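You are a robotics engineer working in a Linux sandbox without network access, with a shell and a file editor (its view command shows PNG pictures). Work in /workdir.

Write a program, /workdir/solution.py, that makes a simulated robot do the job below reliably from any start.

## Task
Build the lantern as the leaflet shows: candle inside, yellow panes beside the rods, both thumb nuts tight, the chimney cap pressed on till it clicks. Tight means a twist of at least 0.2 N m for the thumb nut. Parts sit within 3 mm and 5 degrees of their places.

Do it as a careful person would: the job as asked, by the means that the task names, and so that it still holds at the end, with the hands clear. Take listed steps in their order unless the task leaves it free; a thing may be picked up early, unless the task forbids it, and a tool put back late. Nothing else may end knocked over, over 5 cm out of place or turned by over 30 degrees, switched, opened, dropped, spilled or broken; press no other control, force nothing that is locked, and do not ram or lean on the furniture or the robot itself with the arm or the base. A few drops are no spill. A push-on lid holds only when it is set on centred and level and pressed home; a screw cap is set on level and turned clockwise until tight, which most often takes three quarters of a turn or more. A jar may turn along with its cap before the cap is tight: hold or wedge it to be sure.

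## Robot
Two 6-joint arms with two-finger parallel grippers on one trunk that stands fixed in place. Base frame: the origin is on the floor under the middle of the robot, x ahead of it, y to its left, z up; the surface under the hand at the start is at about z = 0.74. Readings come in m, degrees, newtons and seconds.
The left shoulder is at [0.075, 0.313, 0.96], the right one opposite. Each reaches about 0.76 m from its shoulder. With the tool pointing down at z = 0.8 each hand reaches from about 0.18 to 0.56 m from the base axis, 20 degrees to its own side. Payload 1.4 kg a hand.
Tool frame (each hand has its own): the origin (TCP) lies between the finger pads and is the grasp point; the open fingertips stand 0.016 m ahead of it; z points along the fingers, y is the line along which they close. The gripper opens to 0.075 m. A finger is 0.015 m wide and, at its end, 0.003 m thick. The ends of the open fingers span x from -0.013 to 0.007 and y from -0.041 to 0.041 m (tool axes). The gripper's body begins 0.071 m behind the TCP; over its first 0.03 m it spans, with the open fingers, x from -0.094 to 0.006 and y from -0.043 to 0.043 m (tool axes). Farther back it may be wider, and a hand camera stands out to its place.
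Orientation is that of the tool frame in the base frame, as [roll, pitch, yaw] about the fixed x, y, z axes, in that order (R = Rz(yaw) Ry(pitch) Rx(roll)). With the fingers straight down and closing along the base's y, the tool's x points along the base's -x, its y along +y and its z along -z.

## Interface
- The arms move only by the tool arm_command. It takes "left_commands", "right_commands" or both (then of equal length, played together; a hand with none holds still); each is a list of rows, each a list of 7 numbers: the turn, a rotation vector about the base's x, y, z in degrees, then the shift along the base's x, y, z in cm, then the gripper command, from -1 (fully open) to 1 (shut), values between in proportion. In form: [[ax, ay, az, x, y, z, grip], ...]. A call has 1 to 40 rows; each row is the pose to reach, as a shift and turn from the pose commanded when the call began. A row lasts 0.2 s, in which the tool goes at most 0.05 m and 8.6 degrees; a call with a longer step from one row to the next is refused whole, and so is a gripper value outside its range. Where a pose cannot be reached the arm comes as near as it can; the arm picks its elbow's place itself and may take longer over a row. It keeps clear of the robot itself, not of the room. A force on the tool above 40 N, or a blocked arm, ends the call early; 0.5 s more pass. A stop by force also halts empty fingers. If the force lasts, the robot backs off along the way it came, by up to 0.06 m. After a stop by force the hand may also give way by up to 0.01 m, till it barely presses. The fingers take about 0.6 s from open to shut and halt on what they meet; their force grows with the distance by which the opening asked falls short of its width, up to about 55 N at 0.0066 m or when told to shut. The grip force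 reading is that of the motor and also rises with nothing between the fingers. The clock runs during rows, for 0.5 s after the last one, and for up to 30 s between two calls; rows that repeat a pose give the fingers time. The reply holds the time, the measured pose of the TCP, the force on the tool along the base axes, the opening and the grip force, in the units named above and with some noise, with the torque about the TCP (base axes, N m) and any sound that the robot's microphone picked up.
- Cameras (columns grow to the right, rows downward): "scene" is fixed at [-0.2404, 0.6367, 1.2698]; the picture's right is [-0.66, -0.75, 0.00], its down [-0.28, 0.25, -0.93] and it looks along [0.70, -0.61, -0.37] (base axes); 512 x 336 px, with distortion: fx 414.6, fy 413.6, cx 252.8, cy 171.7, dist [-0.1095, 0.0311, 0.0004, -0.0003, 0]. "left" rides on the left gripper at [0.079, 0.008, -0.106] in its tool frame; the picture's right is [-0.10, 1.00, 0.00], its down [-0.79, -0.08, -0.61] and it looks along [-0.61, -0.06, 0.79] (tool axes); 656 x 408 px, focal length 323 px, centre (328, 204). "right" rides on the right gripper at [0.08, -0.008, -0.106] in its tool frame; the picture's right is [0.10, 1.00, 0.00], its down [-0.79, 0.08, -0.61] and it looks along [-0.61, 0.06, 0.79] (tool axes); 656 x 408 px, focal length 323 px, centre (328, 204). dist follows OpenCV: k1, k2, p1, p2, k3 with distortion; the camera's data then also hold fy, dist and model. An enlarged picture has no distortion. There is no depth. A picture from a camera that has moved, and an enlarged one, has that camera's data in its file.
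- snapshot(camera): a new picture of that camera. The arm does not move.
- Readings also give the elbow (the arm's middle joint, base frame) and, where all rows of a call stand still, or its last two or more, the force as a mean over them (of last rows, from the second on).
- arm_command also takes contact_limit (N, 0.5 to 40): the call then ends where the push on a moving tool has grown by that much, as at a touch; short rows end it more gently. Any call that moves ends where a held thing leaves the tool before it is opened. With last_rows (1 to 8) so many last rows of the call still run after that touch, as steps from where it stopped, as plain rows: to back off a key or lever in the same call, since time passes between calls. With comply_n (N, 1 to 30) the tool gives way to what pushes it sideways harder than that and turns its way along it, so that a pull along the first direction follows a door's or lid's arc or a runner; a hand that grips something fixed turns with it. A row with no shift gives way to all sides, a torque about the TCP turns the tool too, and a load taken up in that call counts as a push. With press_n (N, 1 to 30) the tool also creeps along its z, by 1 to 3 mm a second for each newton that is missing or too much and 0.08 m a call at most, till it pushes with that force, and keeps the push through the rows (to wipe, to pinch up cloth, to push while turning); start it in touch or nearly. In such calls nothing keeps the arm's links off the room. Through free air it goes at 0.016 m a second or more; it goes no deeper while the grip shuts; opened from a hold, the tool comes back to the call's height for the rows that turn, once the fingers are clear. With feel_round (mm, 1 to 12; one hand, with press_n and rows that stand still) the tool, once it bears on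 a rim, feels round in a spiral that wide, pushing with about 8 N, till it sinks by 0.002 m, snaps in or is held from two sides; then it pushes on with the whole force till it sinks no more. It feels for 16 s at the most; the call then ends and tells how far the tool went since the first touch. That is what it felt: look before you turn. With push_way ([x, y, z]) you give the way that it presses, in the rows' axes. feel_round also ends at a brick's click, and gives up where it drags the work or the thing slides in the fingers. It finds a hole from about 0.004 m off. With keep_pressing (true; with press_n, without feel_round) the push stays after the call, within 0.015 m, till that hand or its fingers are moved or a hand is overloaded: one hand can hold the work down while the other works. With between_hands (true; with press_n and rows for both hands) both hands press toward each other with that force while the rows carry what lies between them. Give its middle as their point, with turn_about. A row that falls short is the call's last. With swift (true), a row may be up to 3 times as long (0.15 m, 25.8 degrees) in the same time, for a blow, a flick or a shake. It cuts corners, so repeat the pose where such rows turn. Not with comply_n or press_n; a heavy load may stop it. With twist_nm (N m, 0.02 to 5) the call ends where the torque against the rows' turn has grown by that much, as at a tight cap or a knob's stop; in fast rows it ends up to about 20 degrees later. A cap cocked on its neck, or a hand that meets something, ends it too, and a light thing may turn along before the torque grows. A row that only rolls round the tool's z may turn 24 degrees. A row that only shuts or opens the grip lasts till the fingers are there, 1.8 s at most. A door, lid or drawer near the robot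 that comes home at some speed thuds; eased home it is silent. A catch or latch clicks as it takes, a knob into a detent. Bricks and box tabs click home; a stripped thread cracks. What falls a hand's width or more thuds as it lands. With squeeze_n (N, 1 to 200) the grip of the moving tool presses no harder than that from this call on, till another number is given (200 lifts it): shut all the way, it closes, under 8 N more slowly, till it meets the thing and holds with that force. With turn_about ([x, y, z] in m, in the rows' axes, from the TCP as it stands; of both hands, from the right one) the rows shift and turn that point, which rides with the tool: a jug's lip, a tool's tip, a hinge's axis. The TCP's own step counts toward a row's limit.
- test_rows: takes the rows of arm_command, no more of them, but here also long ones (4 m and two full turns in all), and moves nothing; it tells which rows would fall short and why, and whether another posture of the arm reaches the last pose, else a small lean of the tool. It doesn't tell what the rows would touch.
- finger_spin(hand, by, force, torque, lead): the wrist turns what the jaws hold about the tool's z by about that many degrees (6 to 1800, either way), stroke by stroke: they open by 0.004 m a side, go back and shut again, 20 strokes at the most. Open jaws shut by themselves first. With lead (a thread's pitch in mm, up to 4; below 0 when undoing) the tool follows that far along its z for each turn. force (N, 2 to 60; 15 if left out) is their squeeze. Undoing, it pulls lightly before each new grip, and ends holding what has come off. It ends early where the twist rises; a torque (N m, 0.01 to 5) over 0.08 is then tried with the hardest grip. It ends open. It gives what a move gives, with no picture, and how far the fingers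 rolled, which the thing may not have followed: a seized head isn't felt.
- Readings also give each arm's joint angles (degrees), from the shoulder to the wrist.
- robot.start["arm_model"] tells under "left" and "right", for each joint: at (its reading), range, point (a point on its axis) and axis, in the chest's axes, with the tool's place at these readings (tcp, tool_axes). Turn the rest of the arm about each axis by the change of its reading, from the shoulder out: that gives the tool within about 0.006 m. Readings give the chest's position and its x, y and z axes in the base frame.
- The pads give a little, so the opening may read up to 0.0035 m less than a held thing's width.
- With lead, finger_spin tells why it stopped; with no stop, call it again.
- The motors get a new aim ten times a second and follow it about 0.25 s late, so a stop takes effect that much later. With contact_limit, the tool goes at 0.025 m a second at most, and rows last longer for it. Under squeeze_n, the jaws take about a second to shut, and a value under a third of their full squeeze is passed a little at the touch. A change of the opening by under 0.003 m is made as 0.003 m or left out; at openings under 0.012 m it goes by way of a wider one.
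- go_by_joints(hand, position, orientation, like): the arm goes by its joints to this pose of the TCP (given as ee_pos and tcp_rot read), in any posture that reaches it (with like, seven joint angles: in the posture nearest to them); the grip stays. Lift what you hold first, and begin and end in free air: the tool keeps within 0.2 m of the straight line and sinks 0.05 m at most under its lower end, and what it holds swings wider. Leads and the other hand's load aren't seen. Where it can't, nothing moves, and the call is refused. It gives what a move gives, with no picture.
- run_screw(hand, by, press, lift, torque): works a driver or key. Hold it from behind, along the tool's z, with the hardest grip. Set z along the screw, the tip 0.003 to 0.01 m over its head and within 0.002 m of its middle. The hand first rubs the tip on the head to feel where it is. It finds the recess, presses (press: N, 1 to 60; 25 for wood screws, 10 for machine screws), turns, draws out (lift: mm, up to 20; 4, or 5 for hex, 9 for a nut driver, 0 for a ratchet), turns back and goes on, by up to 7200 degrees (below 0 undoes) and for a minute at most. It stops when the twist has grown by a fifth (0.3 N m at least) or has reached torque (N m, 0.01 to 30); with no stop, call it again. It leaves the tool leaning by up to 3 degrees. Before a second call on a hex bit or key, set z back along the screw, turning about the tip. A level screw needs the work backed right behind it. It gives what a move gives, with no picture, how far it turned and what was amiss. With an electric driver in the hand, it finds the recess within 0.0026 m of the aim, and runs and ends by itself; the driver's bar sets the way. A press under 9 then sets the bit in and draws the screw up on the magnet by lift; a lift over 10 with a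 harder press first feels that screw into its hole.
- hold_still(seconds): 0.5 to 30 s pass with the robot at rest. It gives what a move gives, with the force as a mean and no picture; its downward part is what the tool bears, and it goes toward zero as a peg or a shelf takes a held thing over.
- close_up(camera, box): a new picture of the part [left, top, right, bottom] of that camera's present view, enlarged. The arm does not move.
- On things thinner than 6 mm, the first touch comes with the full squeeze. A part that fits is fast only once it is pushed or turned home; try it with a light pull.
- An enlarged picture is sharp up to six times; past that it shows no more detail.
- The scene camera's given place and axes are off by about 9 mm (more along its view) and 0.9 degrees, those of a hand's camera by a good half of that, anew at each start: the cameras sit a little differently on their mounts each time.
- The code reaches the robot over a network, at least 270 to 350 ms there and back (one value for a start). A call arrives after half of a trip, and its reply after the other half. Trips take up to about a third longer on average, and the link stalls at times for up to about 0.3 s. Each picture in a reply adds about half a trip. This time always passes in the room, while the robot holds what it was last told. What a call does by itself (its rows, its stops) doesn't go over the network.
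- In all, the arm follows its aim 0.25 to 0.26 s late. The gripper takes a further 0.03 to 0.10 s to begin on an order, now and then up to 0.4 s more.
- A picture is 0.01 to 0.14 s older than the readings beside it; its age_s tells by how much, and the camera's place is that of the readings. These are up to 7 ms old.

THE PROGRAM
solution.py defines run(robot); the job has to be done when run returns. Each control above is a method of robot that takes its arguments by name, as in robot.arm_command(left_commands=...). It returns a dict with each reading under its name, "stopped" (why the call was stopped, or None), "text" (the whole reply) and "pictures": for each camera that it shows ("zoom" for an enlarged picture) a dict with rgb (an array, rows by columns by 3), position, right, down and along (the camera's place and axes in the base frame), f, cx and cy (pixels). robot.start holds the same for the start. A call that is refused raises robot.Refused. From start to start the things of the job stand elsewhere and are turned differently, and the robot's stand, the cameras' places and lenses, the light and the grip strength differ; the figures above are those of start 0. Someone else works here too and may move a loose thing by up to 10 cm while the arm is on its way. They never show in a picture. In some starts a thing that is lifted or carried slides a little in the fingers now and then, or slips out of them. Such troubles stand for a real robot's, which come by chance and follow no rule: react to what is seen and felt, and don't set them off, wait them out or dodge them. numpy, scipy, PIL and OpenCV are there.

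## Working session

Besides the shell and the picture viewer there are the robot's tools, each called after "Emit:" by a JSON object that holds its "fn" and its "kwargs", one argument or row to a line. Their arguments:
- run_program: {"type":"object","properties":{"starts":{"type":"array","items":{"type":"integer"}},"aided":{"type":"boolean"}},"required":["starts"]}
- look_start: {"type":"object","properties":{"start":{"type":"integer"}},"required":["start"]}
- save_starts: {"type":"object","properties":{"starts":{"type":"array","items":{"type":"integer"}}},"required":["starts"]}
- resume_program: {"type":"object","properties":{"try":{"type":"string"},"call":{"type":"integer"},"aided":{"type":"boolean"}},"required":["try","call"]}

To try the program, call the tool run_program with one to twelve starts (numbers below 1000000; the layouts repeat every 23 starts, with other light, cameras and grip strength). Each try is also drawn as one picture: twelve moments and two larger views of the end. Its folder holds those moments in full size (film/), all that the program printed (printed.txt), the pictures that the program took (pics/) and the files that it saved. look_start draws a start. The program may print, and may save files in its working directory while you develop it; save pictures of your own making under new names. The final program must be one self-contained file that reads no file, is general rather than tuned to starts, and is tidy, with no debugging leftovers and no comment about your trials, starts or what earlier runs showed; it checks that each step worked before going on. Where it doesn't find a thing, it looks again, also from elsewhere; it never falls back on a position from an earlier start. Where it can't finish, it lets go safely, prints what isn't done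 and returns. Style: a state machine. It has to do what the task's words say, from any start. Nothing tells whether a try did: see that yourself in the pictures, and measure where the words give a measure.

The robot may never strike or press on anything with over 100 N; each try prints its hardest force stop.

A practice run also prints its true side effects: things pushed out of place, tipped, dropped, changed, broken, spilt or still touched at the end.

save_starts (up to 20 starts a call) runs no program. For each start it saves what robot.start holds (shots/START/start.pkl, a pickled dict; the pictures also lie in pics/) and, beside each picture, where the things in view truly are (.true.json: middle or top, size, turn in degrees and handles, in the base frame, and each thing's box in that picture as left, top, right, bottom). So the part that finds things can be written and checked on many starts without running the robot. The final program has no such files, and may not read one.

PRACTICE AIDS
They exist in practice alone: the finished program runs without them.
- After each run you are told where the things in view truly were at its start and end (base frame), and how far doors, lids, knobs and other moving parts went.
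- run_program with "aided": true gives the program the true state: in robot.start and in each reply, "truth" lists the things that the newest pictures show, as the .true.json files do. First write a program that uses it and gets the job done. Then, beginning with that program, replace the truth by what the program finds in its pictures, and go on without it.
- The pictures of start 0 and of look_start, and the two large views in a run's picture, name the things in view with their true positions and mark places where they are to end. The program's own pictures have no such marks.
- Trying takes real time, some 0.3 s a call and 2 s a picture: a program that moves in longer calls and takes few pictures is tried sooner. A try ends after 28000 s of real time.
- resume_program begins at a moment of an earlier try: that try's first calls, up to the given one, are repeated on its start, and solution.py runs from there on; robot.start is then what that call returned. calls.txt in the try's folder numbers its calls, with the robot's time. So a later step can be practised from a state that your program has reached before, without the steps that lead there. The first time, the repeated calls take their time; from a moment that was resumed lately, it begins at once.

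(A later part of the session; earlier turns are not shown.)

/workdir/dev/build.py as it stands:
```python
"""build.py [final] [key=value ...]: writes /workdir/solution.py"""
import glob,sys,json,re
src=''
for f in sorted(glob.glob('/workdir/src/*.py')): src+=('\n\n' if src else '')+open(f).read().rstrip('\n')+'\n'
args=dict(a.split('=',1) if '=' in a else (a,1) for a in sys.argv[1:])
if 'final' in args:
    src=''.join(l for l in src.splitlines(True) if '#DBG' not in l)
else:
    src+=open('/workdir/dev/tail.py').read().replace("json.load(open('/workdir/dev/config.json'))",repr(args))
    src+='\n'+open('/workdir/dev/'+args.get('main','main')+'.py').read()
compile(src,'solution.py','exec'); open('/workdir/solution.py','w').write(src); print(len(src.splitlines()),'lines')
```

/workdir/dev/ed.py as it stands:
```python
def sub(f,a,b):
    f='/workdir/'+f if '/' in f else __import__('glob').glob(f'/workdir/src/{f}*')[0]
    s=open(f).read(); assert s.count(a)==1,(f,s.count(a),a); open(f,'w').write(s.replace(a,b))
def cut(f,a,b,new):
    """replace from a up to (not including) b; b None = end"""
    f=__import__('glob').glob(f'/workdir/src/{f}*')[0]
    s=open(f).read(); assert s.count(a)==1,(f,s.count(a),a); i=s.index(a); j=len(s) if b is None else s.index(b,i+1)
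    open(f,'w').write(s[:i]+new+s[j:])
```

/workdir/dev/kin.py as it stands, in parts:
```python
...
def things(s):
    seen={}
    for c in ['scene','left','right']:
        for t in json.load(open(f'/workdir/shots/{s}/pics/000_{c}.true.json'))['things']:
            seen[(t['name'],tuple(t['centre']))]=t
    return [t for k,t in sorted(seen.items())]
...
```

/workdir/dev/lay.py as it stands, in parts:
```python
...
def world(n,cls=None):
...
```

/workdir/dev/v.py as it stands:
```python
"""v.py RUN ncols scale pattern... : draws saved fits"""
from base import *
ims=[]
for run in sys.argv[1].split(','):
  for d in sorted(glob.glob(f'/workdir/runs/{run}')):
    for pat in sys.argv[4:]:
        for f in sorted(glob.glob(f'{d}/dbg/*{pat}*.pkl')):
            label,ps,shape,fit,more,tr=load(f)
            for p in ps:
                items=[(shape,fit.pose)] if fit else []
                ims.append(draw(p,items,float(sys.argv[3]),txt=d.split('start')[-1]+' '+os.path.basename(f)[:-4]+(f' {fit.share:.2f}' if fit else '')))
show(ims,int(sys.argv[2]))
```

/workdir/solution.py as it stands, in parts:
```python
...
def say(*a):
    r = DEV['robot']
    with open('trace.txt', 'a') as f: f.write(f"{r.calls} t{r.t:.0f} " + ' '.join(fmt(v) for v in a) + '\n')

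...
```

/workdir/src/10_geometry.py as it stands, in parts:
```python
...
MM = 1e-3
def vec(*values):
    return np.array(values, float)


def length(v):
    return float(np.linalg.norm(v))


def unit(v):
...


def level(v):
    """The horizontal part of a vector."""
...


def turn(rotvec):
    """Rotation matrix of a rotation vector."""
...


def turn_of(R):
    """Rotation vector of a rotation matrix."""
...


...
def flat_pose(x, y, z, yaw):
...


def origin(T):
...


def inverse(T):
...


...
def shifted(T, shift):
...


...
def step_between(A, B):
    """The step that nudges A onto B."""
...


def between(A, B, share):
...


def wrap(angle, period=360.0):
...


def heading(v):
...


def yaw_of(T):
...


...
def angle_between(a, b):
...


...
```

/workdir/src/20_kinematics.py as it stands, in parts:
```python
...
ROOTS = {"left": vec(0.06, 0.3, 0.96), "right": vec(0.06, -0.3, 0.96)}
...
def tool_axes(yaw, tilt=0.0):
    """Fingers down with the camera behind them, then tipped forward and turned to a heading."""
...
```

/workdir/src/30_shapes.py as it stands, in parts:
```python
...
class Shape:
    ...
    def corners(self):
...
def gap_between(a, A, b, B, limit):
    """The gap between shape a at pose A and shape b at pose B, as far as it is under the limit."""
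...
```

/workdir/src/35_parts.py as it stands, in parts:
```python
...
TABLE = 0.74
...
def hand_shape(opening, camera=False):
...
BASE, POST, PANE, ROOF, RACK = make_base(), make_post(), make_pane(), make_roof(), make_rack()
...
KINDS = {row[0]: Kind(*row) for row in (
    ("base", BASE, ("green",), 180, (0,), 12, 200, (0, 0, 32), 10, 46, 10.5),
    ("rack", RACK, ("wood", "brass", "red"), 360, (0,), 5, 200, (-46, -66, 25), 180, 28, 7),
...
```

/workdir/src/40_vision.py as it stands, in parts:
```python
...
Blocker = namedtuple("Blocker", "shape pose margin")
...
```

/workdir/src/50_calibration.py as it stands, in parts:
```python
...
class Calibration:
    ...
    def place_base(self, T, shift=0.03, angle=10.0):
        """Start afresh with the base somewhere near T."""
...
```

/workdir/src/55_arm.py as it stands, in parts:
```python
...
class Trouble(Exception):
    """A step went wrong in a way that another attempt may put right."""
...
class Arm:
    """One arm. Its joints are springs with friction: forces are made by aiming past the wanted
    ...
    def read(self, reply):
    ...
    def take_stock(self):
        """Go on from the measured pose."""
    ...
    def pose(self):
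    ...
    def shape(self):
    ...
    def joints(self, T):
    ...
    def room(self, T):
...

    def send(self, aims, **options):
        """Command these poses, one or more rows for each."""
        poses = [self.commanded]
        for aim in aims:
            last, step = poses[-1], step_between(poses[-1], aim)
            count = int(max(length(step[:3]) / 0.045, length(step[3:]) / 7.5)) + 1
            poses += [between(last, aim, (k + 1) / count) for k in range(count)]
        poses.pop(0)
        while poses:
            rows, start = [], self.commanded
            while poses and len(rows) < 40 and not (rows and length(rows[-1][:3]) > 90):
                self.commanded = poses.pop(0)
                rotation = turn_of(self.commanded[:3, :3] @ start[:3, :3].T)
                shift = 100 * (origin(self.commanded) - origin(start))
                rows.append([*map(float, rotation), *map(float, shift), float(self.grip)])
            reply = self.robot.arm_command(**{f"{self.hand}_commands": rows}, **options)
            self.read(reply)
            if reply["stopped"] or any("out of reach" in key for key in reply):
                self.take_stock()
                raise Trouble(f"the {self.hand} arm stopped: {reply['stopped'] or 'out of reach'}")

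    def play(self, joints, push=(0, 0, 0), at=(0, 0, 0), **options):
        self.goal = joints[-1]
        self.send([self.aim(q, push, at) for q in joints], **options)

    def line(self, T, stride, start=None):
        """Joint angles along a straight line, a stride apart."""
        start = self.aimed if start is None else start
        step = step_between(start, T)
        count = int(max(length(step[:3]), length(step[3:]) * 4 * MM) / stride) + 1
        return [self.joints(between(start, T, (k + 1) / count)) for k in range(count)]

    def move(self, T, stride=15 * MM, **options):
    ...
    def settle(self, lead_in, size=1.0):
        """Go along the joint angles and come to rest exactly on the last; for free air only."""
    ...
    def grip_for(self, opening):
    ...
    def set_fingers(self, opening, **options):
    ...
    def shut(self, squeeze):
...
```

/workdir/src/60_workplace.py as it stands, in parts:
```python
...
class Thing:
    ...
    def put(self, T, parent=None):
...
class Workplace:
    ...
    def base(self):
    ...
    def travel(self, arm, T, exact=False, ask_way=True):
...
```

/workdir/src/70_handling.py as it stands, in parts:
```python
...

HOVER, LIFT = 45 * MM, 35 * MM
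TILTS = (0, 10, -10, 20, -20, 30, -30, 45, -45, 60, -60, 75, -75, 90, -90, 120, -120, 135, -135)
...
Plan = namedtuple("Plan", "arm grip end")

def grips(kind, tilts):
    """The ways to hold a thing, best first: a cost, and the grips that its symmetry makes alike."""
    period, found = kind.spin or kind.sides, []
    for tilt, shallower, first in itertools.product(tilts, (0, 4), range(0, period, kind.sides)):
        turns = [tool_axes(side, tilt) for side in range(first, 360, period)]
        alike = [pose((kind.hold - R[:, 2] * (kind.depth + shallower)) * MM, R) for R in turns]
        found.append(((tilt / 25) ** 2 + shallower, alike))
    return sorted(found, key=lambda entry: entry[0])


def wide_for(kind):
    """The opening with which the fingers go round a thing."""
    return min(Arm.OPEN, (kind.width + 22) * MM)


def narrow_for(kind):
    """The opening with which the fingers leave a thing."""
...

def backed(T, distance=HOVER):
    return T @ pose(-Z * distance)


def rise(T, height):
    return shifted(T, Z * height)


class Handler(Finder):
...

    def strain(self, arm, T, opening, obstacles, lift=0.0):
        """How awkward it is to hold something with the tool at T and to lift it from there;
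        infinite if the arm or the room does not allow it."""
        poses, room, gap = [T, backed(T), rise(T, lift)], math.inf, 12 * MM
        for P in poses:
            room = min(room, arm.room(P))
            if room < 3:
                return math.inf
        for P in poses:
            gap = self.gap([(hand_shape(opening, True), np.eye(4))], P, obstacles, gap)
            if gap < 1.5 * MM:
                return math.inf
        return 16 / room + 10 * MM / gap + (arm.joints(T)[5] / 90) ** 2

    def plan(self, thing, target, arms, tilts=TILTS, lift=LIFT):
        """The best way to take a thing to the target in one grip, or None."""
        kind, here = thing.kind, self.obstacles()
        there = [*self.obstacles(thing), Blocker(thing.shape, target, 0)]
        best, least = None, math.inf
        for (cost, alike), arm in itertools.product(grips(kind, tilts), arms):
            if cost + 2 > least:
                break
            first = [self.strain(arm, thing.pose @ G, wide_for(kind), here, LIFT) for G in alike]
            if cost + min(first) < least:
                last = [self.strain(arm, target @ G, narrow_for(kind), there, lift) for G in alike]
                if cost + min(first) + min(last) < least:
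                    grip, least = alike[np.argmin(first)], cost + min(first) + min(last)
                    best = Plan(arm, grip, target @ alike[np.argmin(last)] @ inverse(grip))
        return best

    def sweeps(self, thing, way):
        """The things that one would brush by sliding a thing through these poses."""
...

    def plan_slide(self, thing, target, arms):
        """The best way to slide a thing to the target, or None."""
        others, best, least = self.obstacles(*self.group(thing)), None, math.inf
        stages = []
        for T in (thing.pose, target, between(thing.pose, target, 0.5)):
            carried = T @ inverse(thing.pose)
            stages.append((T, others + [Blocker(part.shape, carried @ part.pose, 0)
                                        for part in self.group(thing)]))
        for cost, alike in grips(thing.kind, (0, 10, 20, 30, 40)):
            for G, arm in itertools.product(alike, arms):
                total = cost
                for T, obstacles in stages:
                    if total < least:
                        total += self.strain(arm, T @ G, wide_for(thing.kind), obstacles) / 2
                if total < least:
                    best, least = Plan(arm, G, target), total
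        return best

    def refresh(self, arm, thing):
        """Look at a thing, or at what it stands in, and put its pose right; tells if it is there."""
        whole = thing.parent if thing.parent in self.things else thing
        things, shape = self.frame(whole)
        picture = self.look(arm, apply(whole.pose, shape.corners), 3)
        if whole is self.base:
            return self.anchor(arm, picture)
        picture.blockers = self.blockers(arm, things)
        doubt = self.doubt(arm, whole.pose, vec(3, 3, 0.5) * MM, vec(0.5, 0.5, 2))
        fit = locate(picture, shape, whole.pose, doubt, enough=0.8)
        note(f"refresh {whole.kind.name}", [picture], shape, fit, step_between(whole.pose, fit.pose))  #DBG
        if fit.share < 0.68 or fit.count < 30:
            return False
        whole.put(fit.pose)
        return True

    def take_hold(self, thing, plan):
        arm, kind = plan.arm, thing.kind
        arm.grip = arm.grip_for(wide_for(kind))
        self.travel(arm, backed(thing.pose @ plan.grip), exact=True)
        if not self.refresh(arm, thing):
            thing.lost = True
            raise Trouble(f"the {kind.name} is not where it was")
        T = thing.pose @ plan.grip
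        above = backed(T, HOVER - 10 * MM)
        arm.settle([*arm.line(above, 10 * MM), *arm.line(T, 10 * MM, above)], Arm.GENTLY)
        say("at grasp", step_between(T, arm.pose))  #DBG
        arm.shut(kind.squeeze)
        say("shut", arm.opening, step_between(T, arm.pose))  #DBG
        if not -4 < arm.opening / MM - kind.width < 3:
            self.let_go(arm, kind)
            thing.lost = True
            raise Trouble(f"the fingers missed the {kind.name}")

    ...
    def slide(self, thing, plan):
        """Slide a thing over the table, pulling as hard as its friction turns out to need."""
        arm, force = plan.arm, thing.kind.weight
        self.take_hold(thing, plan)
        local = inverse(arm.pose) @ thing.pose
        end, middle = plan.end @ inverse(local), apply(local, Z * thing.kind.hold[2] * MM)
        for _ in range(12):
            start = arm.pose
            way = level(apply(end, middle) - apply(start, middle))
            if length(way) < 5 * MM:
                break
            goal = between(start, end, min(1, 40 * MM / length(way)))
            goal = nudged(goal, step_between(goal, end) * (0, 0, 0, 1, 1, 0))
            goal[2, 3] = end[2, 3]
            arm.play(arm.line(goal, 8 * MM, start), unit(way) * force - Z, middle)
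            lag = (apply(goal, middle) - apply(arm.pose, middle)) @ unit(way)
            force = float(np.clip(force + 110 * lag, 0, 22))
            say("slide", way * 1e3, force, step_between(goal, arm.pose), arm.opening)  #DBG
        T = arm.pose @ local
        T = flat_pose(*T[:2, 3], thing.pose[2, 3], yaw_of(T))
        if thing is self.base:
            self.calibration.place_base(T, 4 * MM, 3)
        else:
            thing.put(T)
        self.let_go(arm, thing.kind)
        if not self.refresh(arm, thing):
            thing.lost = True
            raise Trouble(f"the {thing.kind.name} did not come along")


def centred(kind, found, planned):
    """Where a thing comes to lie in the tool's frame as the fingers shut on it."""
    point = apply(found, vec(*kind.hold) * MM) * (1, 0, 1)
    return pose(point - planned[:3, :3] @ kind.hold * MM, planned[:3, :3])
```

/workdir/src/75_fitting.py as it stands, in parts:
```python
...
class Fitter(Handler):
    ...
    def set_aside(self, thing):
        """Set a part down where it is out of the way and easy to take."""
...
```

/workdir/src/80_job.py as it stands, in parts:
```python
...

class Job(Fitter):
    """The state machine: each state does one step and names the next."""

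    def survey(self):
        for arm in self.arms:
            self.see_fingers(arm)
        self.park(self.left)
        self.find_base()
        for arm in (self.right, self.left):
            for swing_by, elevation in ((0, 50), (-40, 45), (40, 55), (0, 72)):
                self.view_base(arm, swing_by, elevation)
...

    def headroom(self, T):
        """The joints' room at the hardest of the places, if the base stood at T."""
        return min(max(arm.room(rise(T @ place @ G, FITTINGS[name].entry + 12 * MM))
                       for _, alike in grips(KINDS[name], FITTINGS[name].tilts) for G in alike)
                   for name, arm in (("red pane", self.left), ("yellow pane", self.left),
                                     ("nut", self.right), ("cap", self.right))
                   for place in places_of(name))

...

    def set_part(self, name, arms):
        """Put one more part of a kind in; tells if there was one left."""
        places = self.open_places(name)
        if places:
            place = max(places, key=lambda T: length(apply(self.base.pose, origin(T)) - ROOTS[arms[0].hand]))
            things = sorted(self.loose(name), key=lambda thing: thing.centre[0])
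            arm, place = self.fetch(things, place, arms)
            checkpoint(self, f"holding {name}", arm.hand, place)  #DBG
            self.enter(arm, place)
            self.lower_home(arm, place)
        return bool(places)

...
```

View /workdir/runs/019_start0/film.png

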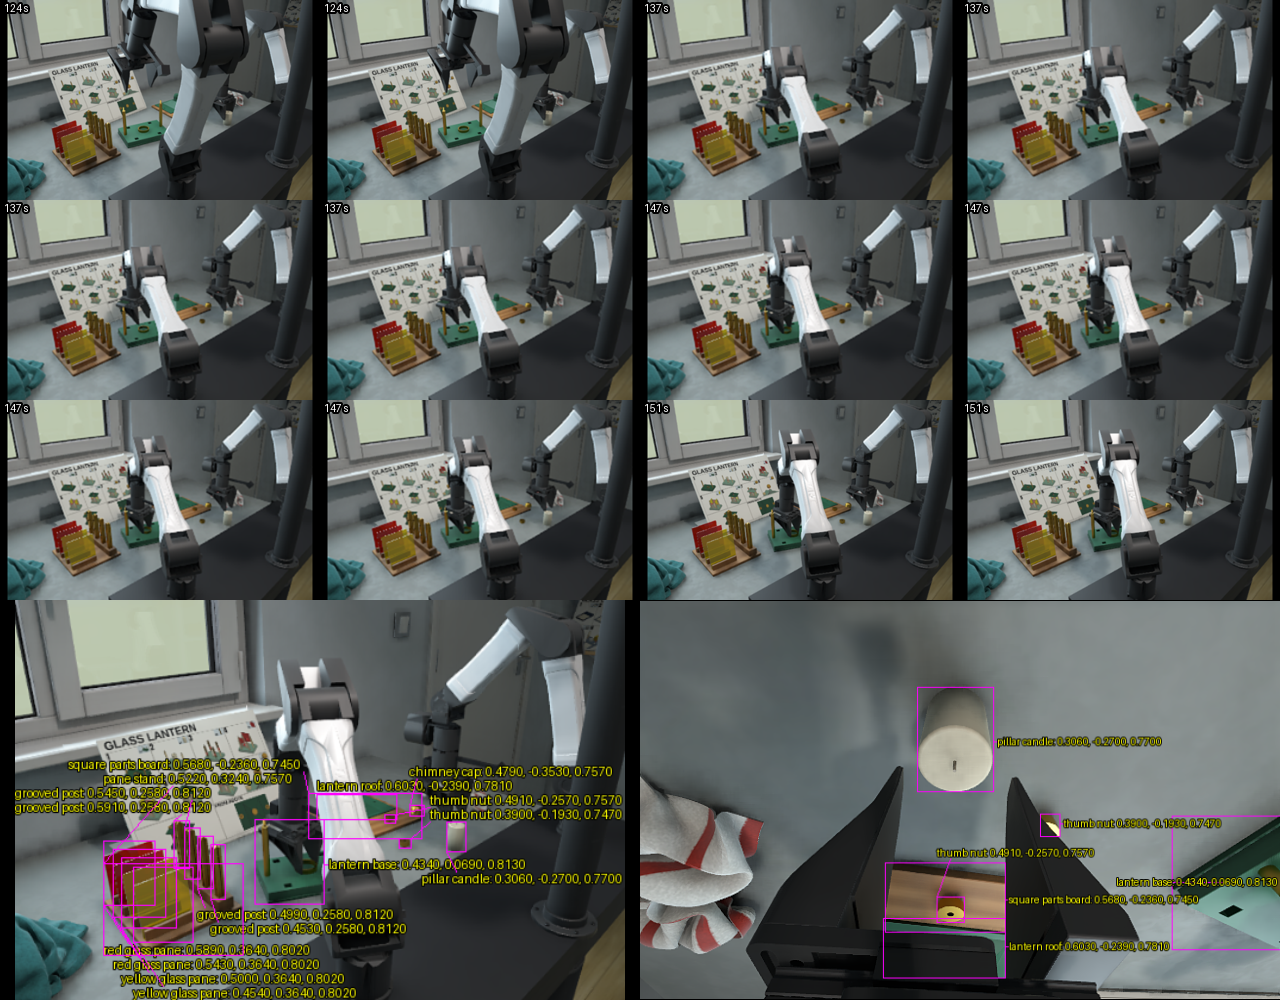

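```bash
cd /workdir
cd dev && python3 - <<'E'
from ed import *
cut('55','    def send(self, aims','    def play(self','')
cut('55','    def play(self','    def line(self','''    def row(self, aim, start):
        rotation = turn_of(aim[:3, :3] @ start[:3, :3].T)
        return [float(v) for v in (*rotation, *100 * (origin(aim) - origin(start)), self.grip)]

    def play(self, joints, push=(0, 0, 0), at=(0, 0, 0), **options):
        self.goal = joints[-1]
        send({self: [self.aim(q, push, at) for q in joints]}, **options)

''')
s=open('/workdir/src/55_arm.py').read()
s+='''

def send(moves, **options):
    """Command each arm's list of poses, all arms together, with one or more rows for a pose."""
    arms = list(moves)
    stages = [[arm.commanded for arm in arms]]
    for aims in zip(*moves.values()):
        pairs = list(zip(stages[-1], aims))
        steps = np.array([step_between(*pair) for pair in pairs]).reshape(-1, 2, 3)
        count = int((np.linalg.norm(steps, axis=2) / (0.045, 7.5)).max()) + 1
        stages += [[between(*pair, (k + 1) / count) for pair in pairs] for k in range(count)]
    while len(stages) > 1:
        rows = np.array([[arm.row(aim, arm.commanded) for arm, aim in zip(arms, aims)]
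                         for aims in stages[1:41]])
        count = int((np.linalg.norm(rows[:, :, :3], axis=2).max(1) < 120).cumprod().sum())
        commands = {f"{arm.hand}_commands": rows[:count, k].tolist() for k, arm in enumerate(arms)}
        reply, stages = arms[0].robot.arm_command(**commands, **options), stages[count:]
        stopped = reply["stopped"] or next((key for key in reply if "out of reach" in key), None)
        for arm, aim in zip(arms, stages[0]):
            arm.commanded = aim
            arm.read(reply)
            if stopped:
                arm.take_stock()
        if stopped:
            raise Trouble(stopped)
'''
open('/workdir/src/55_arm.py','w').write(s)
sub('35','("base", BASE, ("green",), 180, (0,), 12, 200, (0, 0, 32), 10, 46, 10.5)','("base", BASE, ("green",), 180, (0,), 13, 200, (80.1, 0, 84), 15, 13, -3)')
cut('70','def grips(kind','def wide_for','''def grips(kind, tilts):
    """The ways to hold a thing, best first: a cost, and the grips that its symmetry makes alike."""
    period, found = kind.spin or kind.sides, []
    sides = range(0, 360 if any(kind.hold[:2]) else period, kind.sides)
    for tilt, shallower, side in itertools.product(tilts, (0, 4), sides):
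        R = tool_axes(side, tilt)
        G = pose((kind.hold - R[:, 2] * (kind.depth + shallower)) * MM, R)
        alike = [pose(R=turn(Z * spin)) @ G for spin in range(0, 360, period)]
        found.append(((tilt / 25) ** 2 + shallower, alike))
    return sorted(found, key=lambda entry: entry[0])


''')
cut('70','def backed(','def rise(','''def backed(T, kind):
    """The tool's pose T, drawn back till the fingers are clear of a thing."""
    top = kind.shape.corners[:, 2].max() - kind.hold[2] * MM
    return T @ pose(-Z * max(45 * MM, top + 28 * MM))


''')
sub('70','HOVER, LIFT = 45 * MM, 35 * MM','LIFT = 35 * MM')
sub('70','def strain(self, arm, T, opening, obstacles, lift=0.0):','def strain(self, arm, kind, T, opening, obstacles, lift=0.0):')
sub('70','[T, backed(T), rise(T, lift)]','[T, backed(T, kind), rise(T, lift)]')
sub('70','self.strain(arm, thing.pose @ G, wide_for(kind)','self.strain(arm, kind, thing.pose @ G, wide_for(kind)')
sub('70','self.strain(arm, target @ G, narrow_for(kind)','self.strain(arm, kind, target @ G, narrow_for(kind)')
cut('70','    def plan_slide(','    def refresh(','''    def plan_slide(self, thing, way, arms):
        """The best plans, one for each arm, to slide a thing through the poses; None if there are none."""
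        kind, group, choices = thing.kind, self.group(thing), []
        stages = [(T, [*self.obstacles(*group), *(Blocker(part.shape, T @ inverse(thing.pose) @ part.pose, 0)
                                                  for part in group)])
                  for T in (way[0], way[-1], way[len(way) // 2])]
        for arm in arms:
            choices.append([])
            for cost, alike in grips(kind, (0, 10, 20, 30)):
                G = min(alike, key=lambda G: length(origin(way[-1] @ G) - ROOTS[arm.hand]))
                for T, obstacles in stages:
                    if cost < math.inf:
                        cost += self.strain(arm, kind, T @ G, wide_for(kind), obstacles) / 2
                if cost < math.inf:
                    choices[-1].append((cost, Plan(arm, G, way[-1])))
        hand = hand_shape(wide_for(kind), True)
        for team in sorted(itertools.product(*choices), key=lambda team: sum(cost for cost, _ in team)):
            places = [(plan.grip, backed(plan.grip, kind)) for _, plan in team]
            if len(team) == 1 or all(gap_between(hand, A, hand, B, 0.04) > 0.035
                                     for A, B in itertools.product(*places)):
                return [plan for _, plan in team]
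        return None

''')
cut('70','    def take_hold(','def centred(','''    def take_hold(self, thing, plans):
        kind = thing.kind
        for arm, grip, _ in plans:
            arm.grip = arm.grip_for(wide_for(kind))
            self.travel(arm, backed(thing.pose @ grip, kind), exact=True, ask_way=arm is plans[0].arm)
            if not self.refresh(arm, thing):
                thing.lost = True
                raise Trouble(f"the {kind.name} is not where it was")
        for arm, grip, _ in plans:
            T = thing.pose @ grip
            above = between(backed(T, kind), T, 0.2)
            arm.settle([*arm.line(above, 10 * MM), *arm.line(T, 10 * MM, above)], Arm.GENTLY)
            say("at grasp", step_between(T, arm.pose))  #DBG
            arm.shut(kind.squeeze)
            say("shut", arm.opening, step_between(T, arm.pose))  #DBG
        if not all(-4 < plan.arm.opening / MM - kind.width < 3 for plan in plans):
            self.let_go(kind, *(plan.arm for plan in plans))
            thing.lost = True
            raise Trouble(f"the fingers missed the {kind.name}")

    def let_go(self, kind, *arms):
        """Take the strain off what the fingers hold, open them and draw back."""
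        send({arm: [arm.aim(arm.q)] * 2 for arm in arms})
        for arm in arms:
            arm.goal, arm.held = arm.q, None
            arm.set_fingers(narrow_for(kind))
        for arm in arms:
            arm.move(backed(arm.aimed, kind), 8 * MM)

    def pick_up(self, thing, plan):
        arm = plan.arm
        self.take_hold(thing, [plan])
        thing.put(arm.pose @ centred(thing.kind, inverse(arm.pose) @ thing.pose, inverse(plan.grip)), arm)
        arm.held = thing
        arm.move(rise(arm.aimed, LIFT), 7 * MM)

    def slide(self, thing, way, plans):
        """Slide a thing through the poses, pulling as hard as its friction turns out to need."""
        self.take_hold(thing, plans)
        arms, force = [plan.arm for plan in plans], thing.kind.weight / len(plans)
        grips_now = [inverse(thing.pose) @ arm.pose for arm in arms]
        for T in [*way[1:], *[way[-1]] * 4]:
            ends = [T @ grip for grip in grips_now]
            pulls = [level(origin(end) - origin(arm.pose)) for arm, end in zip(arms, ends)]
            if max(map(length, pulls)) < 5 * MM:
                continue
            low = Z * (0.5 * thing.kind.hold[2] * MM)
            send({arm: [arm.aim(arm.joints(between(arm.pose, end, share)), unit(pull) * force - Z, -low @ end[:3, :3])
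                        for share in (0.25, 0.5, 0.75, 1, 1)] for arm, end, pull in zip(arms, ends, pulls)})
            lag = np.mean([(origin(end) - origin(arm.pose)) @ unit(pull) for arm, end, pull in zip(arms, ends, pulls)])
            force = float(np.clip(force + 90 * lag, 0, 12))
            say("slide", T, force, *(step_between(end, arm.pose) for arm, end in zip(arms, ends)), [a.opening for a in arms])  #DBG
        miss = np.mean([origin(arm.pose) - origin(end) for arm, end in zip(arms, ends)], axis=0)
        if thing is self.base:
            self.calibration.place_base(shifted(way[-1], level(miss)), 4 * MM, 3)
        else:
            thing.put(shifted(way[-1], level(miss)))
        self.let_go(thing.kind, *arms)
        if not self.refresh(arms[0], thing):
            thing.lost = True
            raise Trouble(f"the {thing.kind.name} did not come along")


''')
sub('75','''        self.let_go(arm, thing.kind)

    def fetch''','''        self.let_go(thing.kind, arm)

    def fetch''')
sub('75','''        self.let_go(arm, thing.kind)

    def open_pl''','''        self.let_go(thing.kind, arm)

    def open_pl''')
cut('80','    def headroom(','    def set_part','''    def way_to_work(self):
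        """Poses that take the base back toward the robot, then sideways and round to the work spot."""
        (x, y, _), yaw = origin(self.base.pose), yaw_of(self.base.pose)
        askew = wrap(90 - yaw, 180)
        change = vec(WORK_SPOT[0] - x, WORK_SPOT[1] - y, askew - np.clip(askew, -12, 12))
        count = int(np.abs(change * (1, 1, 2 * MM)).sum() / 0.035) + 2
        return [flat_pose(x + change[0] * (1 - (1 - s) ** 2), y + change[1] * s ** 2, TABLE, yaw + change[2] * s ** 2)
                for s in np.linspace(0, 1, count)]

    def draw_base(self):
        way = self.way_to_work()
        miss = step_between(way[-1], way[0])
        say("base miss", miss)  #DBG
        if length(miss[:3]) < 12 * MM and abs(miss[5]) < 6:
            return "set_candle"
        in_the_way = self.sweeps(self.base, way)
        if in_the_way:
            self.set_aside(in_the_way[0])
            return "draw_base"
        for part in (way, way[:len(way) // 2 + 1]):
            plans = self.plan_slide(self.base, part, self.arms)
            if plans:
                self.slide(self.base, part, plans)
                return "draw_base"
        raise Trouble("no way to take hold of the base")

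''')
sub('80','''

class Job(''','''
WORK_SPOT = (0.285, -0.02)


class Job(''')
E
cat > f1.py <<'E'
from lay import *
def desc(p,th):
    if not p: return 'NONE'
    T=th.pose@p.grip; E=p.end@p.grip
    return f"{p.arm.hand[0]} tilt {angle_between(p.grip[:3,2],-Z):.0f} yaw {heading(-T[:3,0]):.0f}->{heading(-E[:3,0]):.0f} room {p.arm.room(T):.0f},{p.arm.room(E):.0f}"
if __name__=='__main__':
  for n in range(23):
    w=world(n,Job); b=w.base; t0=time.time(); way=w.way_to_work()
    sw=[t.kind.name for t in w.sweeps(b,way)]
    for t in w.sweeps(b,way):
        if t.kind.name in('candle','nut','cap'): w.things.remove(t)
    ps=w.plan_slide(b,way,w.arms); half=''
    if not ps: ps=w.plan_slide(b,way[:len(way)//2+1],w.arms); half='HALF'
    print(n,sw,len(way),half,[desc(p,b) for p in ps or [None]],f'{time.time()-t0:.1f}s')
E
python3 f1.py
```

```text
0 ['candle'] 10  ['l tilt 30 yaw -91->-87 room 36,22', 'r tilt 30 yaw 89->93 room 45,12'] 2.0s
1 ['candle'] 10  ['l tilt 30 yaw -61->-63 room 43,11', 'r tilt 30 yaw 44->42 room 48,10'] 2.2s
2 [] 9  ['l tilt 30 yaw -51->-42 room 53,16', 'r tilt 30 yaw 54->63 room 54,5'] 2.2s
3 [] 9  ['l tilt 30 yaw -48->-42 room 53,16', 'r tilt 30 yaw 57->63 room 51,5'] 2.5s
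4 [] 10  ['l tilt 30 yaw -87->-87 room 40,22', 'r tilt 30 yaw 93->93 room 40,12'] 2.4s
5 ['nut', 'candle'] 13 HALF ['NONE'] 3.3s
6 [] 9  ['l tilt 30 yaw -46->-63 room 47,11', 'r tilt 30 yaw 59->42 room 46,10'] 2.1s
7 [] 9  ['l tilt 30 yaw -61->-63 room 47,11', 'r tilt 30 yaw 44->42 room 50,10'] 2.2s
8 [] 9  ['l tilt 30 yaw -61->-63 room 48,11', 'r tilt 30 yaw 44->42 room 60,10'] 1.8s
9 [] 7  ['l tilt 30 yaw -94->-87 room 36,22', 'r tilt 30 yaw 86->93 room 53,12'] 2.4s
10 [] 9  ['l tilt 20 yaw -34->-12 room 30,29', 'r tilt 30 yaw 71->93 room 51,12'] 1.9s
11 [] 8  ['l tilt 20 yaw -64->-64 room 38,22', 'r tilt 20 yaw 26->26 room 48,20'] 1.8s
12 ['candle'] 9  ['l tilt 30 yaw -62->-63 room 52,11', 'r tilt 30 yaw 43->42 room 53,10'] 2.2s
13 [] 7  ['l tilt 30 yaw -77->-77 room 55,16', 'r tilt 30 yaw 88->88 room 48,13'] 2.7s
14 ['candle'] 9  ['l tilt 30 yaw -40->-40 room 43,15', 'r tilt 30 yaw 65->65 room 53,6'] 1.9s
15 [] 7  ['l tilt 30 yaw -45->-42 room 59,16', 'r tilt 30 yaw 60->63 room 44,5'] 2.7s
16 [] 10  ['l tilt 20 yaw -64->-64 room 47,22', 'r tilt 20 yaw 26->26 room 27,20'] 2.5s
17 ['candle'] 11  ['l tilt 30 yaw -63->-63 room 39,11', 'r tilt 30 yaw 42->42 room 34,10'] 2.1s
18 [] 8  ['l tilt 30 yaw -38->-38 room 53,15', 'r tilt 30 yaw 67->67 room 50,7'] 2.7s
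19 [] 7  ['l tilt 30 yaw -85->-85 room 49,16', 'r tilt 30 yaw 80->80 room 49,13'] 3.3s
20 [] 9  ['l tilt 30 yaw -37->-37 room 51,15', 'r tilt 30 yaw 68->68 room 58,7'] 2.8s
21 ['candle'] 8  ['l tilt 30 yaw -92->-92 room 30,20', 'r tilt 30 yaw 73->73 room 52,9'] 2.0s
22 [] 10  ['l tilt 30 yaw -84->-84 room 46,16', 'r tilt 30 yaw 81->81 room 35,13'] 2.5s
```

```bash
cd /workdir/dev && python3 - <<'E'
from ed import *
sub('70','grips(kind, (0, 10, 20, 30))','grips(kind, (0, 10, 20, 30, 40, 50))')
E
python3 f1.py | cut -c1-150 | sed -n '1,7p'; cd ..; python3 dev/build.py ck=016_start0/ck/56 until=set_posts
```

```text
0 ['candle'] 10  ['l tilt 30 yaw -91->-87 room 36,22', 'r tilt 30 yaw 89->93 room 45,12'] 4.4s
1 ['candle'] 10  ['l tilt 30 yaw -61->-63 room 43,11', 'r tilt 30 yaw 44->42 room 48,10'] 4.6s
2 [] 9  ['l tilt 30 yaw -51->-42 room 53,16', 'r tilt 30 yaw 54->63 room 54,5'] 4.8s
3 [] 9  ['l tilt 30 yaw -48->-42 room 53,16', 'r tilt 30 yaw 57->63 room 51,5'] 3.9s
4 [] 10  ['l tilt 30 yaw -87->-87 room 40,22', 'r tilt 30 yaw 93->93 room 40,12'] 5.8s
5 ['nut', 'candle'] 13  ['l tilt 20 yaw -61->-63 room 48,22', 'r tilt 50 yaw 89->87 room 19,5'] 2.9s
6 [] 9  ['l tilt 30 yaw -46->-63 room 47,11', 'r tilt 30 yaw 59->42 room 46,10'] 3.7s
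2008 lines
```

Emit:
{"fn": "resume_program", "kwargs": {
  "try": "runs/016_start0",
  "call": 56,
  "aided": true
}}

```text
start 0: the program ran to its end; ended at 247 s after 48 calls; force stops 0; side effects: none; picture: runs/020_start0/film.png
truly, at the start (base frame, m): lantern base middle [0.486, 0.076, 0.813], turned -106.0 degrees; grooved post middle [0.591, 0.258, 0.812], turned -90.0 degrees; grooved post middle [0.545, 0.258, 0.812], turned -90.0 degrees; grooved post middle [0.499, 0.258, 0.812], turned -90.0 degrees; grooved post middle [0.453, 0.258, 0.812], turned -90.0 degrees; red glass pane middle [0.589, 0.364, 0.802], turned -90.0 degrees; red glass pane middle [0.543, 0.364, 0.802], turned -90.0 degrees; yellow glass pane middle [0.5, 0.364, 0.802], turned -90.0 degrees; yellow glass pane middle [0.454, 0.364, 0.802], turned -90.0 degrees; pillar candle middle [0.371, -0.104, 0.77], turned -67.0 degrees; lantern roof middle [0.603, -0.239, 0.781], turned -95.0 degrees; thumb nut middle [0.39, -0.193, 0.747], turned 150.0 degrees; thumb nut middle [0.491, -0.257, 0.757], turned 85.0 degrees; chimney cap middle [0.479, -0.353, 0.757], turned 7.0 degrees; teal t-shirt middle [0.503, 0.589, 0.772], its own corners (two of the hem, then the upper outer ends) [[0.424, 0.585, 0.741], [0.496, 0.593, 0.741], [0.552, 0.491, 0.741], [0.448, 0.666, 0.741]], the middle of its top edge [0.587, 0.567, 0.745], 20% lying open; square parts board middle [0.568, -0.236, 0.745], turned -95.0 degrees
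truly, at the end (base frame, m): lantern base middle [0.288, -0.019, 0.813], turned -100.0 degrees; grooved post middle [0.591, 0.258, 0.812], turned -90.0 degrees; grooved post middle [0.545, 0.258, 0.812], turned -90.0 degrees; grooved post middle [0.499, 0.258, 0.812], turned -90.0 degrees; grooved post middle [0.453, 0.258, 0.812], turned -90.0 degrees; red glass pane middle [0.589, 0.364, 0.802], turned -90.0 degrees; red glass pane middle [0.543, 0.364, 0.802], turned -90.0 degrees; yellow glass pane middle [0.5, 0.364, 0.802], turned -90.0 degrees; yellow glass pane middle [0.454, 0.364, 0.802], turned -90.0 degrees; pillar candle middle [0.289, -0.019, 0.794], turned -94.0 degrees; lantern roof middle [0.603, -0.239, 0.781], turned -95.0 degrees; thumb nut middle [0.39, -0.193, 0.747], turned 150.0 degrees; thumb nut middle [0.491, -0.257, 0.757], turned 85.0 degrees; chimney cap middle [0.479, -0.353, 0.757], turned 7.0 degrees; square parts board middle [0.568, -0.236, 0.745], turned -95.0 degrees; pane stand middle [0.522, 0.324, 0.757], turned -90.0 degrees
```

```bash
cd /workdir && ./t
```

```text
/workdir/runs/020_start0
56 t126 ===== draw_base
56 t126 base miss [ 134.8  -171.29    0.      0.      0.     -3.98]
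58 t135 anchor share 0.95 n 517 [[481.4  75.7 740.4] yaw 74.0 lean 0.1] [-0.32 -0.95  0.42 -0.13 -0.06 -0.07] 
60 t141 anchor share 0.97 n 550 [[480.4  76.3 741.1] yaw 73.8 lean 0.2] [ 0.07  0.46  1.06  0.1  -0.21 -0.15] 
61 t147 at grasp [ 0.18 -0.21  1.04  0.19 -0.08 -0.15]
63 t149 shut 0.0126 [0.33 0.46 0.86 0.   0.23 0.02]
64 t154 at grasp [ 0.31  0.46 -0.22 -0.02 -0.07  0.07]
66 t156 shut 0.0126 [-0.06 -0.92 -0.61  0.26 -0.09 -0.1 ]
67 t158 slide [[439.5  75.1 740. ] yaw 74.1 lean 0.0] 6.672 [ 0.86  1.43  0.89 -0.41 -0.45 -0.95] [-2.61 -2.24  2.47 -0.   -1.63  0.38] [0.0128, 0.0128]
68 t160 slide [[403.3  71.5 740. ] yaw 74.2 lean 0.0] 6.791 [ 1.06  0.77  1.73 -0.63 -0.79 -1.4 ] [-1.88 -1.27  3.13  0.05 -1.26  1.07] [0.0128, 0.0128]
69 t162 slide [[371.9  65.5 740. ] yaw 74.5 lean 0.0] 6.808 [ 0.56 -0.24  3.33 -0.18 -0.73 -1.08] [-0.82 -0.09  3.71 -0.11 -1.33  1.79] [0.0128, 0.0128]
70 t164 slide [[345.4  57.2 740. ] yaw 74.8 lean 0.0] 6.883 [ 1.21  0.29  4.06 -0.31 -0.63 -1.27] [-0.42 -0.69  4.28  0.24 -0.99  1.1 ] [0.0128, 0.0128]
71 t166 slide [[323.6  46.5 740. ] yaw 75.2 lean 0.0] 7.108 [ 1.7   1.15  3.56 -0.25 -0.43 -1.13] [-0.65 -2.86  5.03  0.44 -1.08  1.05] [0.0128, 0.0128]
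72 t167 slide [[306.7  33.5 740. ] yaw 75.8 lean 0.0] 7.192 [ 1.79 -2.53  3.24  0.3  -0.42 -0.81] [ 0.11 -3.38  4.57  0.52 -0.94  0.41] [0.0128, 0.0128]
73 t169 slide [[294.7  18.  740. ] yaw 76.4 lean 0.0] 6.889 [-0.41 -7.48  3.94  1.74 -0.41 -0.14] [ 4.22 -1.71  3.06  0.64  0.4   0.87] [0.0128, 0.0128]
74 t171 slide [[287.4   0.2 740. ] yaw 77.2 lean 0.0] 6.698 [-0.44 -6.67  3.71  1.7  -0.26  0.87] [ 4.98 -1.88  3.27  0.73  0.87  1.35] [0.0128, 0.0128]
75 t173 slide [[285. -20. 740.] yaw 78.0 lean 0.0] 6.359 [-1.76 -6.81  4.19  1.45 -0.51  1.19] [ 7.13 -1.25  1.93  0.84  1.21  1.35] [0.0128, 0.0128]
76 t175 slide [[285. -20. 740.] yaw 78.0 lean 0.0] 6.255 [ 4.42 -1.83  2.    0.68  0.57  1.18] [-0.55 -0.38  4.57  0.14 -0.5   0.36] [0.0128, 0.0126]
82 t186 anchor share 0.96 n 534 [[284.  -19.  740.1] yaw 80.1 lean 0.1] [-1.76 -0.22  0.05 -0.12 -0.02  2.09] 
82 t186 ===== draw_base
82 t186 base miss [1.15 1.2  0.   0.   0.   0.  ]
82 t186 ===== set_candle
84 t194 refresh candle share 0.85 n 200 [[ 300.6 -270.3  740.1] yaw -30.0 lean 0.1] [-0.87 -0.78  0.09 -0.14  0.04 -0.03]
85 t198 at grasp [-0.66 -0.22  0.51  0.    0.11 -0.09]
87 t201 shut 0.0367 [-0.09 -0.08 -0.2   0.11  0.21  0.01]
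88 t203 ===== holding candle
92 t222 anchor share 0.57 n 670 [[282.3 -19.3 740. ] yaw 80.0 lean 0.2] [-0.96  1.54  0.03  0.09 -0.13 -0.07] 
93 t222 anchor share 0.96 n 552 [[284.4 -19.4 739.7] yaw 80.0 lean 0.2] [-0.69 -0.55 -0.35 -0.02 -0.21 -0.15] 
93 t222 measure candle share 0.99 n 85 [[283.6 -17.9 788.2] yaw -25.0 lean 1.6] [-0.41  0.08  0.17  0.95 -1.25 -0.  ] [ 0.53  0.61  0.74  0.4   0.46 20.  ] vs truth [-0.2  0.2  0.1] tilt 0
94 t228 poised [0.246  0.7044 5.2544] [  80.     10.   -100.     -0.     -0.07   -0.11]
95 t230 lowered [ 0.7615  0.7651 -3.1224] [  50.   -720.   -130.      0.44   -0.12   -0.08]
97 t232 anchor share 0.56 n 663 [[282.5 -19.5 740. ] yaw 80.0 lean 0.2] [-0.56  1.42  0.04  0.09 -0.17 -0.01] 
98 t232 anchor share 0.99 n 563 [[283.8 -19.6 739.9] yaw 80.0 lean 0.0] [-0.38  0.13 -0.09  0.01 -0.04  0.01] 
98 t232 measure candle share 0.98 n 85 [[283.5 -19.2 781.9] yaw -25.1 lean 0.1] [ 0.12  0.09  0.09  0.08  0.08 -0.  ] [ 0.54  0.6   0.75  0.42  0.49 20.  ] vs truth [-0.5  0.1 -0.2] tilt 1
99 t239 poised [1.1978 0.2598 5.9719] [  20.   -150.    -70.     -0.02   -0.24   -0.05]
100 t241 lowered [ 0.9495  0.451  -5.0016] [  20.   -650.    210.     -0.06   -0.16   -0.04]
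101 t242 home [ 0.7652  0.5944 -0.7737] [  70.   -660.    -70.      0.36   -0.2    -0.1 ]
104 t247 ===== set_candle
104 t247 ===== set_posts
```

```bash
cd /workdir/dev && python3 v.py 020_start0 2 1 092_anchor 093_anchor 093_meas
```

```text
(no output)
```

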